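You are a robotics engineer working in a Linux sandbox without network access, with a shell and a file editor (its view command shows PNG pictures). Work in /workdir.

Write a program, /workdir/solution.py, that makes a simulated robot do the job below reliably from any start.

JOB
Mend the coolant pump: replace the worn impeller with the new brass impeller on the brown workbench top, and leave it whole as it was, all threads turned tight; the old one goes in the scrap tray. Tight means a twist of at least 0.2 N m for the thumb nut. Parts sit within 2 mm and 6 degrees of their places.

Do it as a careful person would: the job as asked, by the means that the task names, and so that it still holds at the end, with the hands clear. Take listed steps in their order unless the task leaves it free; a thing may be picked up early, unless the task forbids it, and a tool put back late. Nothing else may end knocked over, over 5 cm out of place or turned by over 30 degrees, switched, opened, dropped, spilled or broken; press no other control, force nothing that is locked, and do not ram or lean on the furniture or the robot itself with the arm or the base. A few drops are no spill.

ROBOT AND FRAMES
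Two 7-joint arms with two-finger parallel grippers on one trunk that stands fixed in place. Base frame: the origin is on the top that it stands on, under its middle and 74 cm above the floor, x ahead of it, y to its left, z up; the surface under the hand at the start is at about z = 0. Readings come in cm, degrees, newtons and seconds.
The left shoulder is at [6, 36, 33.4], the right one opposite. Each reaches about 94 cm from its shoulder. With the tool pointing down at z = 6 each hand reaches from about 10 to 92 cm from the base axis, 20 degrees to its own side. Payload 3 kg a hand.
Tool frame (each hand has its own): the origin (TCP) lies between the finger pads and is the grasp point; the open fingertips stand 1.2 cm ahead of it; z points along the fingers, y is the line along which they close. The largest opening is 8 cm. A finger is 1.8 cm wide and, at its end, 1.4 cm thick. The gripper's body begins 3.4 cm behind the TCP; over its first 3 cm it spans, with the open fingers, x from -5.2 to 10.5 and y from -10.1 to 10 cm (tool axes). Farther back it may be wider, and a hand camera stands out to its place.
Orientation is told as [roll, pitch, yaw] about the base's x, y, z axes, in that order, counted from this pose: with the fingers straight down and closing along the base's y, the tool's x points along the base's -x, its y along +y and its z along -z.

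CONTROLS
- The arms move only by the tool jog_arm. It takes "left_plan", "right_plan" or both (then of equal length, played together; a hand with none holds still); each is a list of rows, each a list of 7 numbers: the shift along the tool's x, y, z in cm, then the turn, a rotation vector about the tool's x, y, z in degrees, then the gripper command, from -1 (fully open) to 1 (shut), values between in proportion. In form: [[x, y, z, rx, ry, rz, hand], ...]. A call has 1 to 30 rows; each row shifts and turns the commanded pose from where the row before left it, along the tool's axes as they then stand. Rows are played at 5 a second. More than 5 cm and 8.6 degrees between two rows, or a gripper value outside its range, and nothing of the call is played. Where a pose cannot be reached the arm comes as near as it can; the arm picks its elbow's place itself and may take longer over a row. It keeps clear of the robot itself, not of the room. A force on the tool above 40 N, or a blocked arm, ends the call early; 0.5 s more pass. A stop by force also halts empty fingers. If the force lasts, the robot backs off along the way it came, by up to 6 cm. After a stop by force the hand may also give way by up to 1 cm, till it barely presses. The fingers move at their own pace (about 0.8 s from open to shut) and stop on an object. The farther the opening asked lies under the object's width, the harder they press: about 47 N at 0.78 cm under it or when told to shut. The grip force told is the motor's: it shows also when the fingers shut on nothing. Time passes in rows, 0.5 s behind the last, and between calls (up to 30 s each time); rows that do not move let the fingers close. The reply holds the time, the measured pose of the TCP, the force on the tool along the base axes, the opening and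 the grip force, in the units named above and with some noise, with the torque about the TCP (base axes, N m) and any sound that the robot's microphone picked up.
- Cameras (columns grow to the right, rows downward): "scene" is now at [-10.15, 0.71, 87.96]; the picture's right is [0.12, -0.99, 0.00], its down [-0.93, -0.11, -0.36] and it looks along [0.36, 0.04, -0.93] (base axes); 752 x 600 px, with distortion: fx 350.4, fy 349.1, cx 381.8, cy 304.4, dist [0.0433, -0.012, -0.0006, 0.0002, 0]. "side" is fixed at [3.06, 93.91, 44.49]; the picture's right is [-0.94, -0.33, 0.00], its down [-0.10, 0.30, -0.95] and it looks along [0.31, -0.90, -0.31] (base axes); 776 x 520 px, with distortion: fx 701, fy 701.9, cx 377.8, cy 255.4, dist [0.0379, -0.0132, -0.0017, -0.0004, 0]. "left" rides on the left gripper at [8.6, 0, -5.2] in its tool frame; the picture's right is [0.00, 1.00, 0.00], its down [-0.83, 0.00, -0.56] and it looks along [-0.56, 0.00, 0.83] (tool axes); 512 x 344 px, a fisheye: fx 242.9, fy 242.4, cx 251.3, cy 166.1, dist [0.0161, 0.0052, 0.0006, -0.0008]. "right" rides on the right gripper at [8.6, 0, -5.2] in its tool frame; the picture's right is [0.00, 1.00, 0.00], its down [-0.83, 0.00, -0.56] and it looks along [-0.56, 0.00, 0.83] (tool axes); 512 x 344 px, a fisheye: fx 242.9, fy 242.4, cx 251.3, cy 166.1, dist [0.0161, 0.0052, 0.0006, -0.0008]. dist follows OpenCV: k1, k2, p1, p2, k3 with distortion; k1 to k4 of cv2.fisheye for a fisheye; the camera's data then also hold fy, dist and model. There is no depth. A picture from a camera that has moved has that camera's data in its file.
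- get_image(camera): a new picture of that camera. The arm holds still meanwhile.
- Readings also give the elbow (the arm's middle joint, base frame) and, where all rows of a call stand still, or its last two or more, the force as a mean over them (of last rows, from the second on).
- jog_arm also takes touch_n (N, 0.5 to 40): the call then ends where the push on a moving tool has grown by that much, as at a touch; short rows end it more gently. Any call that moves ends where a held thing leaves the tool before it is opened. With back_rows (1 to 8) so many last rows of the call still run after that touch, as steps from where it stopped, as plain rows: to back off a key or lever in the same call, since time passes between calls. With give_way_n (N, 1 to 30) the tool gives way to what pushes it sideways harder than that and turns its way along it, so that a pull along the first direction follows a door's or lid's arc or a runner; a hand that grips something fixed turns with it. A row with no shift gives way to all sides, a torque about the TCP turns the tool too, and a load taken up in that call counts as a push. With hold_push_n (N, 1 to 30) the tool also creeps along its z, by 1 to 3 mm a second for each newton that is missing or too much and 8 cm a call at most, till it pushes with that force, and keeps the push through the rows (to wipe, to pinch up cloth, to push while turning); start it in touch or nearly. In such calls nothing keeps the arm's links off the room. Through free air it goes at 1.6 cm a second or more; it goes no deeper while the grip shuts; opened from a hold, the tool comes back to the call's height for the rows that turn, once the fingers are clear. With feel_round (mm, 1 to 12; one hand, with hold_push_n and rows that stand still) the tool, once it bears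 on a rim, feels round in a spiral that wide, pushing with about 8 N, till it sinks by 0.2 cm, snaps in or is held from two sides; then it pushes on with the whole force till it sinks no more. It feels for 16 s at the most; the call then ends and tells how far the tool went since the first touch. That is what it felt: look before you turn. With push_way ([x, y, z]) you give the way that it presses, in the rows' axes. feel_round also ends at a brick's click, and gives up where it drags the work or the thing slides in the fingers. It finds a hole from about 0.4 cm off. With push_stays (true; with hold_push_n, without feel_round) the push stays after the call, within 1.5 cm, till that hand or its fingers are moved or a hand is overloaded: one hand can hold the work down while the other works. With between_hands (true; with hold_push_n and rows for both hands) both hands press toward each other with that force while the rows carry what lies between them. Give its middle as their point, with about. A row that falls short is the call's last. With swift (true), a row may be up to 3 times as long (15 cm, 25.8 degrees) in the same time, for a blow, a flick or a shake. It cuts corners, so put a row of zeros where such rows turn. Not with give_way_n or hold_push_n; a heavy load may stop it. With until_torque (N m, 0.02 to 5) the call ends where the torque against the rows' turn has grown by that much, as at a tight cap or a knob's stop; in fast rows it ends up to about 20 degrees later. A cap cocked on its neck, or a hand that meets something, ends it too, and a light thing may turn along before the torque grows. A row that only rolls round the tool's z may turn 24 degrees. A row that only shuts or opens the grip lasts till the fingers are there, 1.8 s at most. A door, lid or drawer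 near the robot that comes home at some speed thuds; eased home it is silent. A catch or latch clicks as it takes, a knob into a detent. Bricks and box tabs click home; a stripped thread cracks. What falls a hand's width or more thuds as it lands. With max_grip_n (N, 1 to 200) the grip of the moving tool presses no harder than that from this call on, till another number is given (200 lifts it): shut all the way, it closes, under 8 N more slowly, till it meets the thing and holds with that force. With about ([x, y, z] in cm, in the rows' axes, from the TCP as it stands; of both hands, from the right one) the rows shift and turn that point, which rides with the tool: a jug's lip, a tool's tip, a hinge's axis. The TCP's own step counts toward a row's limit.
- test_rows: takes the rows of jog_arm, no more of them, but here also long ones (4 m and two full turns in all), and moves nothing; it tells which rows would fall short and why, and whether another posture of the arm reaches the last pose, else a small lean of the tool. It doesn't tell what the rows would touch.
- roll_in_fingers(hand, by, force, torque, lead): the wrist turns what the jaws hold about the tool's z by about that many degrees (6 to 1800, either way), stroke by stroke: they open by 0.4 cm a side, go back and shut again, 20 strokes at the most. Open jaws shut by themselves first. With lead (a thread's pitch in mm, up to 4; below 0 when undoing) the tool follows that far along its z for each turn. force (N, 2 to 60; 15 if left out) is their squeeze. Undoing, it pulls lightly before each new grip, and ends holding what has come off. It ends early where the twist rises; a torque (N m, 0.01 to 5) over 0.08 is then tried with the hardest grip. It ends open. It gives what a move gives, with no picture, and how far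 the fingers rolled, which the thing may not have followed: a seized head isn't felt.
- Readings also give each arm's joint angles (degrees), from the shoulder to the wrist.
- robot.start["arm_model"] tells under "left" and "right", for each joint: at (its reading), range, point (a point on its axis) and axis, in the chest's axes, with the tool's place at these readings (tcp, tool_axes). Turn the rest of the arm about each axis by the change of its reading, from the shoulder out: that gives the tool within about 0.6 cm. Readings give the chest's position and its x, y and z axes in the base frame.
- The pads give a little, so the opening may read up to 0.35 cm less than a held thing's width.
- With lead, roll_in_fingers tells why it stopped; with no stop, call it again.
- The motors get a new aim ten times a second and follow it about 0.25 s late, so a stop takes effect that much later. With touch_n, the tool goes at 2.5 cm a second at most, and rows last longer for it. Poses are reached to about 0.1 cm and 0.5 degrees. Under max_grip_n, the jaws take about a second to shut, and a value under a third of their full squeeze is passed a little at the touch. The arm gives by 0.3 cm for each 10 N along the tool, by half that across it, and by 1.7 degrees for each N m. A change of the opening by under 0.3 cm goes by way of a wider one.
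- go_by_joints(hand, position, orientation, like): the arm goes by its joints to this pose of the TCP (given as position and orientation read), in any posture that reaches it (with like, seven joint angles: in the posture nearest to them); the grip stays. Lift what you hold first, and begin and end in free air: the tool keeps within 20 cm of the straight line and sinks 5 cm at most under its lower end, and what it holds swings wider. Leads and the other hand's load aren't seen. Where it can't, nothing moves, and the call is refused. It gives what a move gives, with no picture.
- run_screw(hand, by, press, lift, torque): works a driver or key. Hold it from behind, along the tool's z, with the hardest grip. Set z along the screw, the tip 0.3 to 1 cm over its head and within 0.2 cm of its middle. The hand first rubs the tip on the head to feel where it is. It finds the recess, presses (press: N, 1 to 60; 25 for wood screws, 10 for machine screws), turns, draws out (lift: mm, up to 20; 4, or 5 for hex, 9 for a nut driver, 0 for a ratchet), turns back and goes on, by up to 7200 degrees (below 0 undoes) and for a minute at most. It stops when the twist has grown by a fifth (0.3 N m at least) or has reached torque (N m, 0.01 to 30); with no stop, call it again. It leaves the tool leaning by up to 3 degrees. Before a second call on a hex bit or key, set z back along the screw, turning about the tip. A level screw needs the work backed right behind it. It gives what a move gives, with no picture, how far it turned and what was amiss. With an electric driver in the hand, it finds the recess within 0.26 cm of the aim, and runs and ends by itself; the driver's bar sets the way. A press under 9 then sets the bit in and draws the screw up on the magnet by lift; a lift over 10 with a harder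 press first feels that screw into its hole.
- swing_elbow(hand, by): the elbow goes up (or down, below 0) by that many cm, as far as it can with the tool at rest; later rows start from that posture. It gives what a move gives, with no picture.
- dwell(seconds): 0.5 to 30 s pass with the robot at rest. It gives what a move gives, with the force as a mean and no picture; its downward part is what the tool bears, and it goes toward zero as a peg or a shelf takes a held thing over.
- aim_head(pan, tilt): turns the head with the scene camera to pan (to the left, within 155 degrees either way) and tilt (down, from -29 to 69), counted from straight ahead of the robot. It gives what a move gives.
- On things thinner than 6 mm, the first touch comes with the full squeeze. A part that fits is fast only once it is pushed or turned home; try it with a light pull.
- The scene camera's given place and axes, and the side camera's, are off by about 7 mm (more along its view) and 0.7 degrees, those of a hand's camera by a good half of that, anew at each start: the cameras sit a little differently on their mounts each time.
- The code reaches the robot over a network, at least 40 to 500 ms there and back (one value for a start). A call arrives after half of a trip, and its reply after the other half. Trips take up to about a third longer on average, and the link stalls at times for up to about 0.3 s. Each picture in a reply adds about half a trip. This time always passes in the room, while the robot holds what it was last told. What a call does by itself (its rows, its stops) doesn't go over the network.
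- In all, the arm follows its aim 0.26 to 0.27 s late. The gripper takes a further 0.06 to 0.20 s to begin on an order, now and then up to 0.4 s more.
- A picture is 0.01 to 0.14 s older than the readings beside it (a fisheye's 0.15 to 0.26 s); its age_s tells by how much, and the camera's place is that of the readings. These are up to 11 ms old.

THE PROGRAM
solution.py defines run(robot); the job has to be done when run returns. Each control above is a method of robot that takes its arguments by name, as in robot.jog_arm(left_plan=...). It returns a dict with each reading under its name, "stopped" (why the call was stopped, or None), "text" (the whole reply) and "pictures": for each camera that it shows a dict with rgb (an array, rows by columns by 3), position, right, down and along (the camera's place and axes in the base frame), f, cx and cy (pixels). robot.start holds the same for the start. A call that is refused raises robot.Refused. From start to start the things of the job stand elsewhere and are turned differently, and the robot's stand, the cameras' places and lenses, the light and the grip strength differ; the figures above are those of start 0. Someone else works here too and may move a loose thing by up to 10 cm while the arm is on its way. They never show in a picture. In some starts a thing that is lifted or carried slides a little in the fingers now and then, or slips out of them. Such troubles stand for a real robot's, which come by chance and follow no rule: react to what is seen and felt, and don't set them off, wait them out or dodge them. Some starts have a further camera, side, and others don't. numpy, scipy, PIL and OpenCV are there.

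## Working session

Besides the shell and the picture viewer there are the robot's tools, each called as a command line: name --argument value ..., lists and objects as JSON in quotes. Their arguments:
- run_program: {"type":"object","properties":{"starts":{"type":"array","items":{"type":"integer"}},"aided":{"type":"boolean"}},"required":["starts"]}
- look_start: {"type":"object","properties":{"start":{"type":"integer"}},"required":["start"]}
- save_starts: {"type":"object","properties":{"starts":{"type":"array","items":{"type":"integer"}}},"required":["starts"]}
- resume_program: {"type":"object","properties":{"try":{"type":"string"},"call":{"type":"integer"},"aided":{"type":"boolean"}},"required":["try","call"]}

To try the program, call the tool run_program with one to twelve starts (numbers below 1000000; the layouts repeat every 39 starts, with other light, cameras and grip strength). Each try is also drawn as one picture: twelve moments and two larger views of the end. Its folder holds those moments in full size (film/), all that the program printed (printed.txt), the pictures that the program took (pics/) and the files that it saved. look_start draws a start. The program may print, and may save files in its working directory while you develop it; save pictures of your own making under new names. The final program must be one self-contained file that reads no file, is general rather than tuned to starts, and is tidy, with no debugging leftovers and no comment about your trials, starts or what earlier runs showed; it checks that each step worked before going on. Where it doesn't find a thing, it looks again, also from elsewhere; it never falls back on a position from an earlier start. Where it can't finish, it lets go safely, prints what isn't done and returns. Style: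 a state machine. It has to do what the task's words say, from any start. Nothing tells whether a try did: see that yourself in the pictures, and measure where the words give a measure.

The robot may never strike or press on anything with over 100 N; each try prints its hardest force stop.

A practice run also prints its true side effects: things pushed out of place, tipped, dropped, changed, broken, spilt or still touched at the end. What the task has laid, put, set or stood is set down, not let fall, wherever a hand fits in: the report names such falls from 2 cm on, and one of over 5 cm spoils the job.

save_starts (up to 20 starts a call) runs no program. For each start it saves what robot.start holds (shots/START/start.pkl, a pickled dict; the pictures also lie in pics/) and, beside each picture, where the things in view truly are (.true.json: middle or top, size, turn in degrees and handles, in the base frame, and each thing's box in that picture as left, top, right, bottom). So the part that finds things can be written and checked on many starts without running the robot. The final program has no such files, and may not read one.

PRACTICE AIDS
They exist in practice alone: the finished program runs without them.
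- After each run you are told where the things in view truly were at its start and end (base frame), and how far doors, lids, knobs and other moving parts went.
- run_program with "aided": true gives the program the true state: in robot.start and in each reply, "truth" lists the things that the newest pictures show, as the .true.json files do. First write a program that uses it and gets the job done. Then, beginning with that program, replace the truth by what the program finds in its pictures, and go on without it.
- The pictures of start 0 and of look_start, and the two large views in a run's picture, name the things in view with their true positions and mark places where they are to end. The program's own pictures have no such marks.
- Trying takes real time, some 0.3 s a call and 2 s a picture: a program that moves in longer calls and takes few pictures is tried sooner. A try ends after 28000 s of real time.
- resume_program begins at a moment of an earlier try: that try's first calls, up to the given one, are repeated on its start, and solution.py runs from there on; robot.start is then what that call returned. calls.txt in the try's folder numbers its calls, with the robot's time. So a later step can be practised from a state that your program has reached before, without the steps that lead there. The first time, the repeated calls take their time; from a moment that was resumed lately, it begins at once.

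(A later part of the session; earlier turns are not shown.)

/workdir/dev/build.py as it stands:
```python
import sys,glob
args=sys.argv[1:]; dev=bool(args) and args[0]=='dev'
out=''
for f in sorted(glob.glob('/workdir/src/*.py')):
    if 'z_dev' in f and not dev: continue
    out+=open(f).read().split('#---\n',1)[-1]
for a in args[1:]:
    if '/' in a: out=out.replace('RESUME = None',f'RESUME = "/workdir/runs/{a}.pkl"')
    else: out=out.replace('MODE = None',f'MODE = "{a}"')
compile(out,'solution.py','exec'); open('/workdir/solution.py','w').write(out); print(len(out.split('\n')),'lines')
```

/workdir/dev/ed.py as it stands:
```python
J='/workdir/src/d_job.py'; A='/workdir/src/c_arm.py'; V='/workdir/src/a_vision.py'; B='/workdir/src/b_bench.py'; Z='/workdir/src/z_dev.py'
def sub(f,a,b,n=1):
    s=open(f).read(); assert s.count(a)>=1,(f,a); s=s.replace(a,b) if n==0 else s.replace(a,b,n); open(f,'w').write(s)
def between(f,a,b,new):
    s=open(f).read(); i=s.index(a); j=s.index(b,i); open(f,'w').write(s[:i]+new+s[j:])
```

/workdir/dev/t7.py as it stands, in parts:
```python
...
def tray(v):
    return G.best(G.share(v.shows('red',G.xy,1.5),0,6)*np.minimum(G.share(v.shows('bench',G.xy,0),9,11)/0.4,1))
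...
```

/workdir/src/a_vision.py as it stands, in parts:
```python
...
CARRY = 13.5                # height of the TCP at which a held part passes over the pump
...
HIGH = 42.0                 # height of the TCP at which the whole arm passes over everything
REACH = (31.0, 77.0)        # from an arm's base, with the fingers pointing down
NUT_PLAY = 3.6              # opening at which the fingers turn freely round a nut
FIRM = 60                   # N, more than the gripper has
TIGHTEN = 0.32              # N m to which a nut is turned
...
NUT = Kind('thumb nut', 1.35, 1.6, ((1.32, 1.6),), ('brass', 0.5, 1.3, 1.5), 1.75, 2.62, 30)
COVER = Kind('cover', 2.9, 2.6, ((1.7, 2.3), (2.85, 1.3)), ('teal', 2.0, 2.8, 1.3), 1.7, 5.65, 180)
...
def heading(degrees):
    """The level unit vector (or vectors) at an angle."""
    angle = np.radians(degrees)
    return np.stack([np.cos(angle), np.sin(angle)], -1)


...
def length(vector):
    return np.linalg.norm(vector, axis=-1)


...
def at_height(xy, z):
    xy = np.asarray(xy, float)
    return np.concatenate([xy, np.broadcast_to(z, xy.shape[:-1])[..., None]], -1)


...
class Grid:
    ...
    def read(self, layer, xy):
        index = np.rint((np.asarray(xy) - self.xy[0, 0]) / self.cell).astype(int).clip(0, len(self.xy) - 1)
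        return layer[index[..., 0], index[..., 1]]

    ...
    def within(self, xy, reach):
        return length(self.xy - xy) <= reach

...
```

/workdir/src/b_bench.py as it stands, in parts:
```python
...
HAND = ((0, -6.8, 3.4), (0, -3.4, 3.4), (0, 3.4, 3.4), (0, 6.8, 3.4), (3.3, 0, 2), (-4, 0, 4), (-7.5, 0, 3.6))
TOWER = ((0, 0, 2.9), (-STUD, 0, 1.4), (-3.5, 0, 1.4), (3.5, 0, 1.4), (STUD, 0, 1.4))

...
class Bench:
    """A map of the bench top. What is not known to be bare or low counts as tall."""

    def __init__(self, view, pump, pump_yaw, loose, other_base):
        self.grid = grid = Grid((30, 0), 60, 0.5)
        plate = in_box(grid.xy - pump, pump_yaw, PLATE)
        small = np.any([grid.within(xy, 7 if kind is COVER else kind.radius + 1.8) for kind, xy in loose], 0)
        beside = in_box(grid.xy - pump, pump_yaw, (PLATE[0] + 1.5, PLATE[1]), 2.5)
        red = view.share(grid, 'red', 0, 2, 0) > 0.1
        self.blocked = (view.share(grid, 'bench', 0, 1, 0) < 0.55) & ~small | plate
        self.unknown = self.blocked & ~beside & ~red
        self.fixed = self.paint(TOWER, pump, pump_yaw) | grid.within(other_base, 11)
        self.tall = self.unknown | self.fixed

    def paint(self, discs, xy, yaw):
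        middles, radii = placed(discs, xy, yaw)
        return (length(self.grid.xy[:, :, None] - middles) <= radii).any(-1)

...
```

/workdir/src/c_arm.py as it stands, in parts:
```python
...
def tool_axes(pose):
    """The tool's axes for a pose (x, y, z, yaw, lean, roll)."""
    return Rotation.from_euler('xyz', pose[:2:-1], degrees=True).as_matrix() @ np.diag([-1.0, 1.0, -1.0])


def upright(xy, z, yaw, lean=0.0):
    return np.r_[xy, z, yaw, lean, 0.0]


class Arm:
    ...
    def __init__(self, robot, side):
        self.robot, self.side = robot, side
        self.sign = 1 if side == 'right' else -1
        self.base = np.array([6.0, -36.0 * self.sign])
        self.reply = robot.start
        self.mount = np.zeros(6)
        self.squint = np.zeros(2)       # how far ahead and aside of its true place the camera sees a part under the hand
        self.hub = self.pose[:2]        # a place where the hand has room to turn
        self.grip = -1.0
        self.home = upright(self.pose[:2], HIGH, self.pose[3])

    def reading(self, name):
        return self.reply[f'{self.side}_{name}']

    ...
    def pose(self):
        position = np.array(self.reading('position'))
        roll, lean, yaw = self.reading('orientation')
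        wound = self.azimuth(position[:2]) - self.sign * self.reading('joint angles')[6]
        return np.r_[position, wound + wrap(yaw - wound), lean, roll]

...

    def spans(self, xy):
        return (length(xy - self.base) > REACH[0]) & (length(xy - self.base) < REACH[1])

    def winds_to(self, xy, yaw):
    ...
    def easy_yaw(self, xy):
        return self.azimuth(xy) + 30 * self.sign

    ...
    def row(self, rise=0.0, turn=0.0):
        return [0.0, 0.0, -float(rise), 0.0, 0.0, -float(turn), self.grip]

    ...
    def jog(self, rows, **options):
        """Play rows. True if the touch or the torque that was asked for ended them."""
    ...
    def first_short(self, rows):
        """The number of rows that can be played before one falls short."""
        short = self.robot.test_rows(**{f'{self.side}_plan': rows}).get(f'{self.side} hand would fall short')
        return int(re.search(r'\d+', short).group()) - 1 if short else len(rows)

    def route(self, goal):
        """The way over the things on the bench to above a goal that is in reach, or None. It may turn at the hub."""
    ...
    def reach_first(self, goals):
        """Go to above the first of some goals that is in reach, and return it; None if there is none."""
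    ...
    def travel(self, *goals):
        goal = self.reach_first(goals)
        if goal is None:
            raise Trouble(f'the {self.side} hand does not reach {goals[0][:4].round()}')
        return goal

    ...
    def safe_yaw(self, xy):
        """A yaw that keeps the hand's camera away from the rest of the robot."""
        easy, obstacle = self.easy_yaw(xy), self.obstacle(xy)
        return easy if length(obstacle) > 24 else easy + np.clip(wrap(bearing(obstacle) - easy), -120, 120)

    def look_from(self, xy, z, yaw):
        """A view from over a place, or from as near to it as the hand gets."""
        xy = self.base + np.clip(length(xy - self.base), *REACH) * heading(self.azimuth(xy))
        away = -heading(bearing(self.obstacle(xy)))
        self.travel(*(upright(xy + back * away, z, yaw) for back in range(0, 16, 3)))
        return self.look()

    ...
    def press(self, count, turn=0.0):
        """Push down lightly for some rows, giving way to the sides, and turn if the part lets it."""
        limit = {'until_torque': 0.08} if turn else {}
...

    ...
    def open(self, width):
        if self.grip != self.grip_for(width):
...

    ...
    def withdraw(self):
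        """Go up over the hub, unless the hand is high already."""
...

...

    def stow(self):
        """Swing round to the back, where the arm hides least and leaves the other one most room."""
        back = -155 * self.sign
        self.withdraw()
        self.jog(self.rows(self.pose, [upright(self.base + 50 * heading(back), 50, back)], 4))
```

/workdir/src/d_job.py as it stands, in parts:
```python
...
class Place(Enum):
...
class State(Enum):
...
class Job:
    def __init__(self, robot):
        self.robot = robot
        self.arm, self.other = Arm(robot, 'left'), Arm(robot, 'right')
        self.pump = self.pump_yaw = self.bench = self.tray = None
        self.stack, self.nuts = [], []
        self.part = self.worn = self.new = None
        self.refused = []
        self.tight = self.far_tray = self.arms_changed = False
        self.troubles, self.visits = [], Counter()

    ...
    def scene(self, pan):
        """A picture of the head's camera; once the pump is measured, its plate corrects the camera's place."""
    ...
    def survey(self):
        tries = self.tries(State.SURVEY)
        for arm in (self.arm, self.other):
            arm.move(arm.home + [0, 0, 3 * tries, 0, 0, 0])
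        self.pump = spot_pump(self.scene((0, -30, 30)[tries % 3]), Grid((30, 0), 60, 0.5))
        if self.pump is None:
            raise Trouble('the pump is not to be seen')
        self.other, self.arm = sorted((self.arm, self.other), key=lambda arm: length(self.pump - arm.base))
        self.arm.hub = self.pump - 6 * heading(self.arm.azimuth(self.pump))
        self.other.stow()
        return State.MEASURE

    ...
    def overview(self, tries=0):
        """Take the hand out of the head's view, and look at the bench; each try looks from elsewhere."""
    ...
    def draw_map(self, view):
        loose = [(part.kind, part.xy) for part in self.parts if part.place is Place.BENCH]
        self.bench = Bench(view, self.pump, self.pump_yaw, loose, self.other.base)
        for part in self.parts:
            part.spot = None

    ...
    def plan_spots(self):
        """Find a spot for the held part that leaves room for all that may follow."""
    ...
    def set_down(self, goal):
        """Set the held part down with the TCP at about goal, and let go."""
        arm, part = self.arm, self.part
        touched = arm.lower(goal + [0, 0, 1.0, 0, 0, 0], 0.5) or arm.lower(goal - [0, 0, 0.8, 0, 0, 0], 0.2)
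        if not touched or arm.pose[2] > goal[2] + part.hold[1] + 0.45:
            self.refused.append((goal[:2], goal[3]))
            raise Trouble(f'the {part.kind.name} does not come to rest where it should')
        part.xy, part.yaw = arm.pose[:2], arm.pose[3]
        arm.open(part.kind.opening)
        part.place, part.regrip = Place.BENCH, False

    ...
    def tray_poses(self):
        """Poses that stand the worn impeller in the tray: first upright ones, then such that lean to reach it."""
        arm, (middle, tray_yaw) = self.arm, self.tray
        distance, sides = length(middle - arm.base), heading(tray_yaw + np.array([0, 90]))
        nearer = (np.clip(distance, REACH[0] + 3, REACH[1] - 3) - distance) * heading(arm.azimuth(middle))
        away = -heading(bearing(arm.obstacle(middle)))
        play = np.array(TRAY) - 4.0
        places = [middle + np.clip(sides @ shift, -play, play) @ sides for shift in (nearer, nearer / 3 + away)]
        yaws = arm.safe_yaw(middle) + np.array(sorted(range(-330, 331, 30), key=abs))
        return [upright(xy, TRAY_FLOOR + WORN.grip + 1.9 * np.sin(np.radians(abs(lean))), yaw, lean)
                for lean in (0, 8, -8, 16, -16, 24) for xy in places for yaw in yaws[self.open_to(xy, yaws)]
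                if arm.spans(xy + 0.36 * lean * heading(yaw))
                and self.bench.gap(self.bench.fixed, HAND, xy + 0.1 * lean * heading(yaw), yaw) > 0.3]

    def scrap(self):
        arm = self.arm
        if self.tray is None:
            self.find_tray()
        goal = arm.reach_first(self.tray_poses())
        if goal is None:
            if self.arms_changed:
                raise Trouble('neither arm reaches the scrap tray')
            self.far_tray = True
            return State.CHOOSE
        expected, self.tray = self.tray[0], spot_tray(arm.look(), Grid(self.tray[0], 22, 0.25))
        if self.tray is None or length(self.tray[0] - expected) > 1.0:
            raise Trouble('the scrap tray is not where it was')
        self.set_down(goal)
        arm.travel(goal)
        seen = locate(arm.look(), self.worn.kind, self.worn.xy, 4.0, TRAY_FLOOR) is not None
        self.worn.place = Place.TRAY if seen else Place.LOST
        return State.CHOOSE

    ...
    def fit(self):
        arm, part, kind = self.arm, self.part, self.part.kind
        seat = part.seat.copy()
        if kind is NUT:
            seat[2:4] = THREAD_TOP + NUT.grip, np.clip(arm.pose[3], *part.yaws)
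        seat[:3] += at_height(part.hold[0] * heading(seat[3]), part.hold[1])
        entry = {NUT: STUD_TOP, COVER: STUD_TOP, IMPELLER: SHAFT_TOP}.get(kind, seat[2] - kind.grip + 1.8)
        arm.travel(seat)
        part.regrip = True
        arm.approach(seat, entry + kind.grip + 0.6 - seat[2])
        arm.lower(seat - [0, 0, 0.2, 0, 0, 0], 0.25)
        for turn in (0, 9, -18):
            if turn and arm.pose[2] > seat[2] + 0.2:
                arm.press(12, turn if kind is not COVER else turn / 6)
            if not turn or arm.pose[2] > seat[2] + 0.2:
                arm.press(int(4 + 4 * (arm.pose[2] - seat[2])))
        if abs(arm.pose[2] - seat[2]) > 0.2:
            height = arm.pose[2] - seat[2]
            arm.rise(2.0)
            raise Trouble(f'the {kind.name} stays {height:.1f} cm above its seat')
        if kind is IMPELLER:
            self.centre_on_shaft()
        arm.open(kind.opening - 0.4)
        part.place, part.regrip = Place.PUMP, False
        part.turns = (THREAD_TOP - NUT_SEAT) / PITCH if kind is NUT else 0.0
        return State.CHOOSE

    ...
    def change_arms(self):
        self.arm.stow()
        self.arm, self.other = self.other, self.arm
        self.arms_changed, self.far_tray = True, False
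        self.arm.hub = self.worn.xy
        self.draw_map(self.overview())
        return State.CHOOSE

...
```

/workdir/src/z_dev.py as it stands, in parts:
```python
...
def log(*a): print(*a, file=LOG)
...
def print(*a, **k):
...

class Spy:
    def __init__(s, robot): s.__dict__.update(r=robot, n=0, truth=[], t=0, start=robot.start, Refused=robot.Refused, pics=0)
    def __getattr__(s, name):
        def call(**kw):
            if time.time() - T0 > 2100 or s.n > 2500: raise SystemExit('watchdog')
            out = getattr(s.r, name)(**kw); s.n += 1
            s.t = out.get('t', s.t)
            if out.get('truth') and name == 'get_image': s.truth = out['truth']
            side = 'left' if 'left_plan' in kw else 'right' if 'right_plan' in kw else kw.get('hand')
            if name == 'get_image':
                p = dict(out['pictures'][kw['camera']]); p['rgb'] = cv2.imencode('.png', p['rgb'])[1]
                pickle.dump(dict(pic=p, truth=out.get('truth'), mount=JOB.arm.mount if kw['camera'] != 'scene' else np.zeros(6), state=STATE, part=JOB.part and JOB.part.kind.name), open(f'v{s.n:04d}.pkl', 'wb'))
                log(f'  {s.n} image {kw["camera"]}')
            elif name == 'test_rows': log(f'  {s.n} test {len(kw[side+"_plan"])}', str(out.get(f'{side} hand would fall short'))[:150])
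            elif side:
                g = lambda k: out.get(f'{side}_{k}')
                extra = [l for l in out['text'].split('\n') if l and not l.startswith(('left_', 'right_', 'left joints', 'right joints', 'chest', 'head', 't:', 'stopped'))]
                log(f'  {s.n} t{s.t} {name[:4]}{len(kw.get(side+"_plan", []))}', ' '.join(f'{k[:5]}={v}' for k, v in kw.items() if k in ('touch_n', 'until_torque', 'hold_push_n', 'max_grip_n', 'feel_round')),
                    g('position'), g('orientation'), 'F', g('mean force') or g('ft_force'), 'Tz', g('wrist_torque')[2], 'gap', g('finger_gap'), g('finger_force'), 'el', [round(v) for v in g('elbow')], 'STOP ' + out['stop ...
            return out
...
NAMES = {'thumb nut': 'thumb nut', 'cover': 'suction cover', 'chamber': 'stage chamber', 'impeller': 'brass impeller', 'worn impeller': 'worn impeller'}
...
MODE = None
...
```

```bash
cd /workdir; cut -c1-220 runs/026_start29/log.txt | head -50; cat runs/026_start29/calls.txt | head -30 | cut -c1-250; ls my | head -50
```

```text
idle -20 [-18.8, -7.7, -1.1, 110.0, 0.0, 77.7, 0.1] [54.88, -53.79, 44.97] [9.5, -37.57, 65.67] 5.8
idle -80 [-76.3, -7.7, -3.5, 109.9, -0.6, 77.9, 0.3] [14.9, -87.22, 45.01] [6.37, -40.09, 65.7] 8.3
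    22.5  -30.2  9.65 |llllllllll |
    22.5  -25.2  9.65 | l#####l##l|
    22.5    -25  3.95 | l#####l##l|
    24.6  -37.5   2.6 |lppppllpll |
      27    -36   2.6 | pppppppplp|
    22.1  -29.8  1.75 |lllpppllll |
    12.8  -15.1    30 |########## |
      11  -20.3   2.2 |ll..l##l.. |
      17    -23  1.75 |ll.l###l.l |
      18    -32  1.75 |.......... |
idle -100 [-95.6, -7.5, -4.1, 109.8, -0.4, 77.9, 0.1] [-3.01, -87.26, 44.98] [5.1, -39.78, 66.09] 35.7
    22.5  -30.2  9.65 |llllllllll |
    22.5  -25.2  9.65 | l#####l##l|
    22.5    -25  3.95 | l#####l##l|
    24.6  -37.5   2.6 |lppppllpll |
      27    -36   2.6 | #p###ppplp|
    22.1  -29.8  1.75 |lllpppllll |
    12.8  -15.1    30 |########## |
      11  -20.3   2.2 |ll..l##l.. |
      17    -23  1.75 |ll.l###l.l |
      18    -32  1.75 |.......... |
idle -120 [-115.2, -7.8, -4.6, 110.1, -0.5, 77.5, 0.4] [-20.03, -81.09, 45.0] [3.89, -39.22, 65.91] 56.7
    22.5  -30.2  9.65 |ll####ll#l |
    22.5  -25.2  9.65 | l#####l##l|
    22.5    -25  3.95 | l#####l##l|
    24.6  -37.5   2.6 |lppppllpll |
      27    -36   2.6 | ########l#|
    22.1  -29.8  1.75 |lll###llll |
    12.8  -15.1    30 |########## |
      11  -20.3   2.2 |ll..l##l.. |
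      17    -23  1.75 |ll.l###l.l |
      18    -32  1.75 |.......... |
idle -140 [-134.6, -8.0, -5.0, 110.3, -0.6, 77.6, 0.5] [-33.75, -69.42, 45.0] [3.09, -37.98, 65.66] 77.7
    22.5  -30.2  9.65 |ll####ll#l |
    22.5  -25.2  9.65 | l#####l##l|
    22.5    -25  3.95 | l#####l##l|
    24.6  -37.5   2.6 |l####ll#ll |
      27    -36   2.6 | ########l#|
    22.1  -29.8  1.75 |lll###llll |
    12.8  -15.1    30 |########## |
      11  -20.3   2.2 |ll..l##l.. |
      17    -23  1.75 |ll.l###l.l |
      18    -32  1.75 |.......... |
idle -160 [-140.9, -8.3, -17.8, 110.1, -2.5, 77.7, 1.9] [-42.83, -53.8, 45.05] [1.67, -36.27, 65.62] 98.6
    22.5  -30.2  9.65 |ll####ll#l |
    22.5  -25.2  9.65 | l#####l##l|
    22.5    -25  3.95 | l#####l##l|
    24.6  -37.5   2.6 |l####ll#ll |
1 1.7 s jog_arm
2 3.6 s jog_arm
3 5.8 s go_by_joints
4 8.3 s go_by_joints
5 14.0 s jog_arm
6 14.2 s test_rows
7 14.4 s test_rows
8 14.6 s test_rows
9 14.8 s test_rows
10 15.0 s test_rows
11 15.2 s test_rows
12 15.4 s test_rows
13 15.6 s test_rows
14 15.8 s test_rows
15 16.0 s test_rows
16 16.2 s test_rows
17 16.4 s test_rows
18 16.6 s test_rows
19 16.8 s test_rows
20 17.0 s test_rows
21 17.4 s test_rows
22 17.5 s test_rows
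23 17.7 s test_rows
24 17.9 s test_rows
25 18.1 s test_rows
26 18.3 s test_rows
27 18.5 s test_rows
28 18.7 s test_rows
29 18.9 s test_rows
30 19.1 s test_rows
a.png
b.png
mount_10.npy
mount_13.npy
mount_14.npy
mount_29.npy
mount_38.npy
mount_5.npy
mount_7.npy
mount_9.npy
src_1550
```

View /workdir/shots/15/pics/000_scene.png

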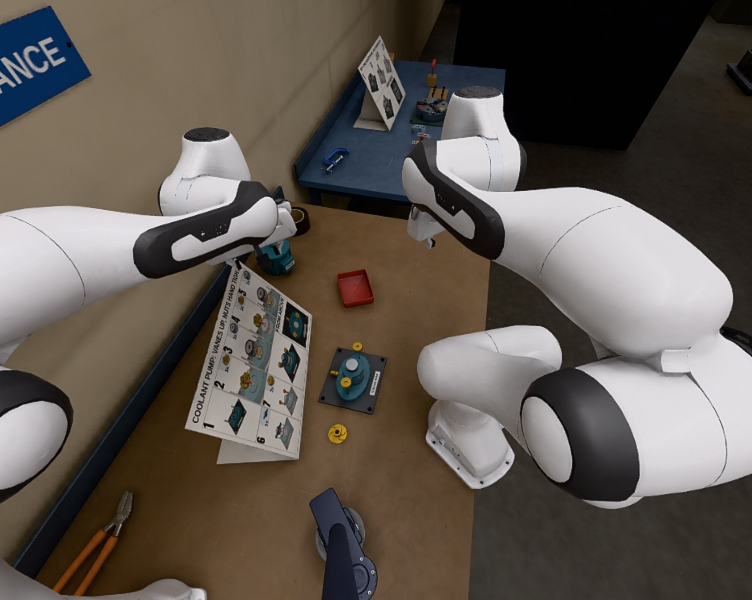

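```bash
cd /workdir/dev; cp -r ../src ../my/src_0030; cat > e1.py <<'EOF'
from ed import *
sub(V,"REACH = (31.0, 77.0)        # from an arm's base, with the fingers pointing down\n",
"REACH = (31.0, 77.0)        # from an arm's base, with the fingers pointing down\nEASY_REACH = 68.0           # up to here the elbow stays high\n")
sub(B,"def __init__(self, view, pump, pump_yaw, loose, other_base):","def __init__(self, view, pump, pump_yaw, loose):")
sub(B,"self.fixed = self.paint(TOWER, pump, pump_yaw) | grid.within(other_base, 11)","self.fixed = self.paint(TOWER, pump, pump_yaw) | self.paint(BASES, (0, 0), 0)")
sub(B,"TOWER = (","BASES = ((6, -36, 11), (6, 36, 11))\nTOWER = (")
sub(A,'''    def spans(self, xy):
        return (length(xy - self.base) > REACH[0]) & (length(xy - self.base) < REACH[1])
''','''    def spans(self, xy, farthest=EASY_REACH):
        return (length(xy - self.base) > REACH[0]) & (length(xy - self.base) < farthest)
''')
sub(A,'''        self.home = upright(self.pose[:2], HIGH, self.pose[3])
''','''        self.home = upright(self.pose[:2], HIGH, self.pose[3])
        self.rest = self.home[:2]       # where it waits while the other arm works
''')
sub(A,'''        self.travel(*(upright(xy + back * away, z, yaw) for back in range(0, 16, 3)))
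''','''        self.travel(*(upright(xy + back * away, z, turn) for turn in (yaw, self.safe_yaw(xy)) for back in range(0, 16, 3)))
''')
s=open(A).read(); i=s.index("    def stow(self):"); s=s[:i]+'''    def swing_round(self, xy):
        """Go to a place high up by the joints, which also gives the arm its usual posture."""
        self.withdraw()
        start, end = self.azimuth(self.pose[:2]), self.azimuth(xy)
        for azimuth in np.linspace(start, end, int(abs(end - start) / 60) + 2)[1:].tolist():
            position = at_height(self.base + length(xy - self.base) * heading(azimuth), HIGH + 3)
            self.reply = self.robot.go_by_joints(hand=self.side, position=position.tolist(), orientation=[0, 0, azimuth],
                                                 like=[self.sign * azimuth, 0, 0, 105, 0, 75, 0])
'''
open(A,'w').write(s)
sub(J,'''        self.arm.hub = self.pump - 6 * heading(self.arm.azimuth(self.pump))
        self.other.stow()
''','''        arm, other = self.worker, self.helper = self.arm, self.other
        arm.hub = self.pump - 6 * heading(arm.azimuth(self.pump))
        arm.rest = arm.base + 35 * heading(arm.azimuth(self.pump) - 45 * arm.sign)
        other.rest = other.base + 52 * heading(-140 * other.sign)
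        other.swing_round(other.rest)
''')
sub(J,"        self.pump = self.pump_yaw = self.bench = self.tray = None\n","        self.worker = self.helper = self.pump = self.pump_yaw = self.bench = self.tray = None\n")
sub(J,"self.bench = Bench(view, self.pump, self.pump_yaw, loose, self.other.base)","self.bench = Bench(view, self.pump, self.pump_yaw, loose)")
sub(J,"if arm.spans(xy + 0.36 * lean * heading(yaw))","if arm.spans(xy + 0.36 * lean * heading(yaw), REACH[1])")
sub(J,'''        goal = arm.reach_first(self.tray_poses())
        if goal is None:''','''        nearer = self.other.spans(self.tray[0]) and not arm.spans(self.tray[0]) and not self.arms_changed
        goal = None if nearer else arm.reach_first(self.tray_poses())
        if goal is None:''')
sub(J,'''        self.arm.stow()
        self.arm, self.other = self.other, self.arm
        self.arms_changed, self.far_tray = True, False
        self.arm.hub = self.worn.xy
        self.draw_map(self.overview())
''','''        self.arm.swing_round(self.arm.rest)
        self.arm, self.other = self.other, self.arm
        self.arms_changed, self.far_tray = True, False
        self.arm.hub = self.worn.xy
        self.arm.swing_round(self.arm.hub)
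''')
sub(J,"part.hold[1] + 0.45:","part.hold[1] + 0.9:")
sub(J,'''        for turn in (0, 9, -18):
            if turn and arm.pose[2] > seat[2] + 0.2:
                arm.press(12, turn if kind is not COVER else turn / 6)
            if not turn or arm.pose[2] > seat[2] + 0.2:
                arm.press(int(4 + 4 * (arm.pose[2] - seat[2])))
        if abs(arm.pose[2] - seat[2]) > 0.2:''','''        play = 0.35 if kind is NUT else 0.2
        for turn in (0,) if kind is NUT else (0, 9, -18):
            if turn and arm.pose[2] > seat[2] + play:
                arm.press(12, turn if kind is not COVER else turn / 6)
            if not turn or arm.pose[2] > seat[2] + play:
                arm.press(int(4 + 4 * (arm.pose[2] - seat[2])))
        if abs(arm.pose[2] - seat[2]) > play:''')
sub(Z,"            elif name == 'test_rows':","            elif name == 'aim_head': pass\n            elif name == 'test_rows':")
EOF
python e1.py
cat >> ../src/z_dev.py <<'EOF'


import json
RNG = np.random.default_rng(int(abs(time.time() * 1000)) % 2 ** 32)
def shoot(s, xy, z, turns):
    out = []
    for turn in turns:
        try: s.arm.look_from(xy, z, s.arm.safe_yaw(xy) + turn); out.append(SPY.n)
        except Trouble as e: log('noview', e)
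    return out

def rain(s):
    arm, part = s.arm, s.part
    arm.travel(arm.pose)
    u = RNG.random()
    if u < 0.3:
        xy = s.pump + RNG.uniform(1.5, 8) * heading(RNG.uniform(0, 360)); arm.travel(upright(xy, CARRY, arm.safe_yaw(xy))); how = 'pump'
    else:
        if part.spot is None: s.plan_spots()
        xy = part.spot[0]; how = 'lean'
        for lean in (RNG.uniform(50, 125), 70, 45, 0):
            yaw = arm.azimuth(xy) + 180 * arm.sign * 0
            goals = [upright(xy, 29, arm.azimuth(xy) + d, 0) for d in (0,)]
            arm.travel(upright(arm.hub, 29, arm.pose[3])) if arm.route(upright(arm.hub, 29, arm.pose[3])) else None
            arm.travel(*goals)
            rows = [[0, 0, 0, 0, float(-SGN * lean / 16), 0, arm.grip]] * 16
            if arm.first_short(rows) == 16:
                arm.jog(rows); how = f'lean{lean:.0f}'
                log('LEANED', arm.reading('orientation'), arm.reading('joint angles'))
                break
    lost = arm.pose[:2]
    arm.grip = -1.0; arm.jog([arm.row()] * 4)
    if how != 'pump': arm.jog([[0, 0, 0, 0, -r[4], 0, -1] for r in rows])
    part.place = Place.TRAY if part is s.worn else Place.BENCH
    arm.open(1.0)
    rec = dict(kind=part.kind.name, how=how, lost=list(lost), pump=list(s.pump), pump_yaw=s.pump_yaw, on=[p.place is Place.PUMP for p in s.stack + s.nuts],
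               lying=[(p.kind.name, list(p.xy)) for p in s.lying()])
    rec['wide'] = shoot(s, lost, 29, (0, 80, -80))
    known = [p.xy for p in s.lying() if p.kind is part.kind]
    def mine(t):
        c = np.array(t['centre'])
        return t['name'] == NAMES[part.kind.name] and all(length(c[:2] - k) > 1.5 for k in known) and not any(
            p.place is Place.PUMP and length(c[:2] - p.seat[:2]) < 0.4 and abs(c[2] - (p.seat[2] - p.kind.grip + p.kind.height / 2)) < 0.5 for p in s.stack + s.nuts)
    T = [t for t in SPY.truth if mine(t)]
    if not T:
        s.scene(0); T = [t for t in SPY.truth if mine(t)]
    if not T: log('RAIN unseen', json.dumps(rec)); part.xy = np.array([0., 60]); return State.CHOOSE
    t = T[0]; c = np.array(t['centre']); part.xy = c[:2]; rec['true'] = t
    L = LEAF; lu = heading(L['yaw']); q = c[:2] - L['centre'][:2]
    far = np.hypot(max(abs(q @ lu) - 21, 0), max(abs(q @ [-lu[1], lu[0]]) - 9.65, 0))
    if length(c[:2] - arm.base) < 72 and c[2] > -1:
        xy = c[:2] + RNG.normal(0, 0.5, 2)
        if far > 1: rec['mid'] = shoot(s, xy, 24, (0, 80, -80))
        if far > 9: rec['low'] = shoot(s, xy, max(CARRY + 1, c[2] + 9), (-80, 0, 80)); arm.travel(upright(arm.pose[:2], 29, arm.pose[3]))
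        arm.look_from(arm.hub, 29, arm.easy_yaw(arm.hub))
    log('RAIN', json.dumps(rec))
    if length(c[:2] - s.pump) < 7.5 and c[2] > 2.5: raise SystemExit('on the pump')
    for p in s.parts: p.spot = None
    return State.CHOOSE

if MODE == 'rain':
    SGN = 1
    _choose = Job.choose
    def choose(s):
        global LEAF
        LEAF = next(t for t in SPY.start['truth'] if t['name'] == 'pump leaflet')
        if s.part and s.part.place is Place.HAND:
            if s.part is s.worn:
                rain(s); return State.DONE
            return rain(s)
        if s.part and s.part.place is Place.LOST: s.part.place = Place.BENCH
        return _choose(s)
    Job.choose = choose
EOF
cd ..; python - <<'EOF'
import sys; sys.path.insert(0,'src')
from c_arm import *
# which way does a turn about tool y by -a point the fingers (yaw 0 = +x)
A=tool_axes(np.array([0,0,0,0,0,0.])); print(A@Rotation.from_rotvec([0,-60,0],degrees=True).as_matrix()[:,2], tool_axes(np.array([0,0,0,0,60,0.]))[:,2])
EOF
```

```text
[ 0.8660254  0.        -0.5      ] [-0.8660254  0.        -0.5      ]
```

```bash
cd /workdir; sed -i 's/RNG.uniform(50, 125), 70, 45, 0/RNG.uniform(50, 112), 70, 45, 0/' src/z_dev.py; python dev/build.py dev rain
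```

```text
1425 lines
```

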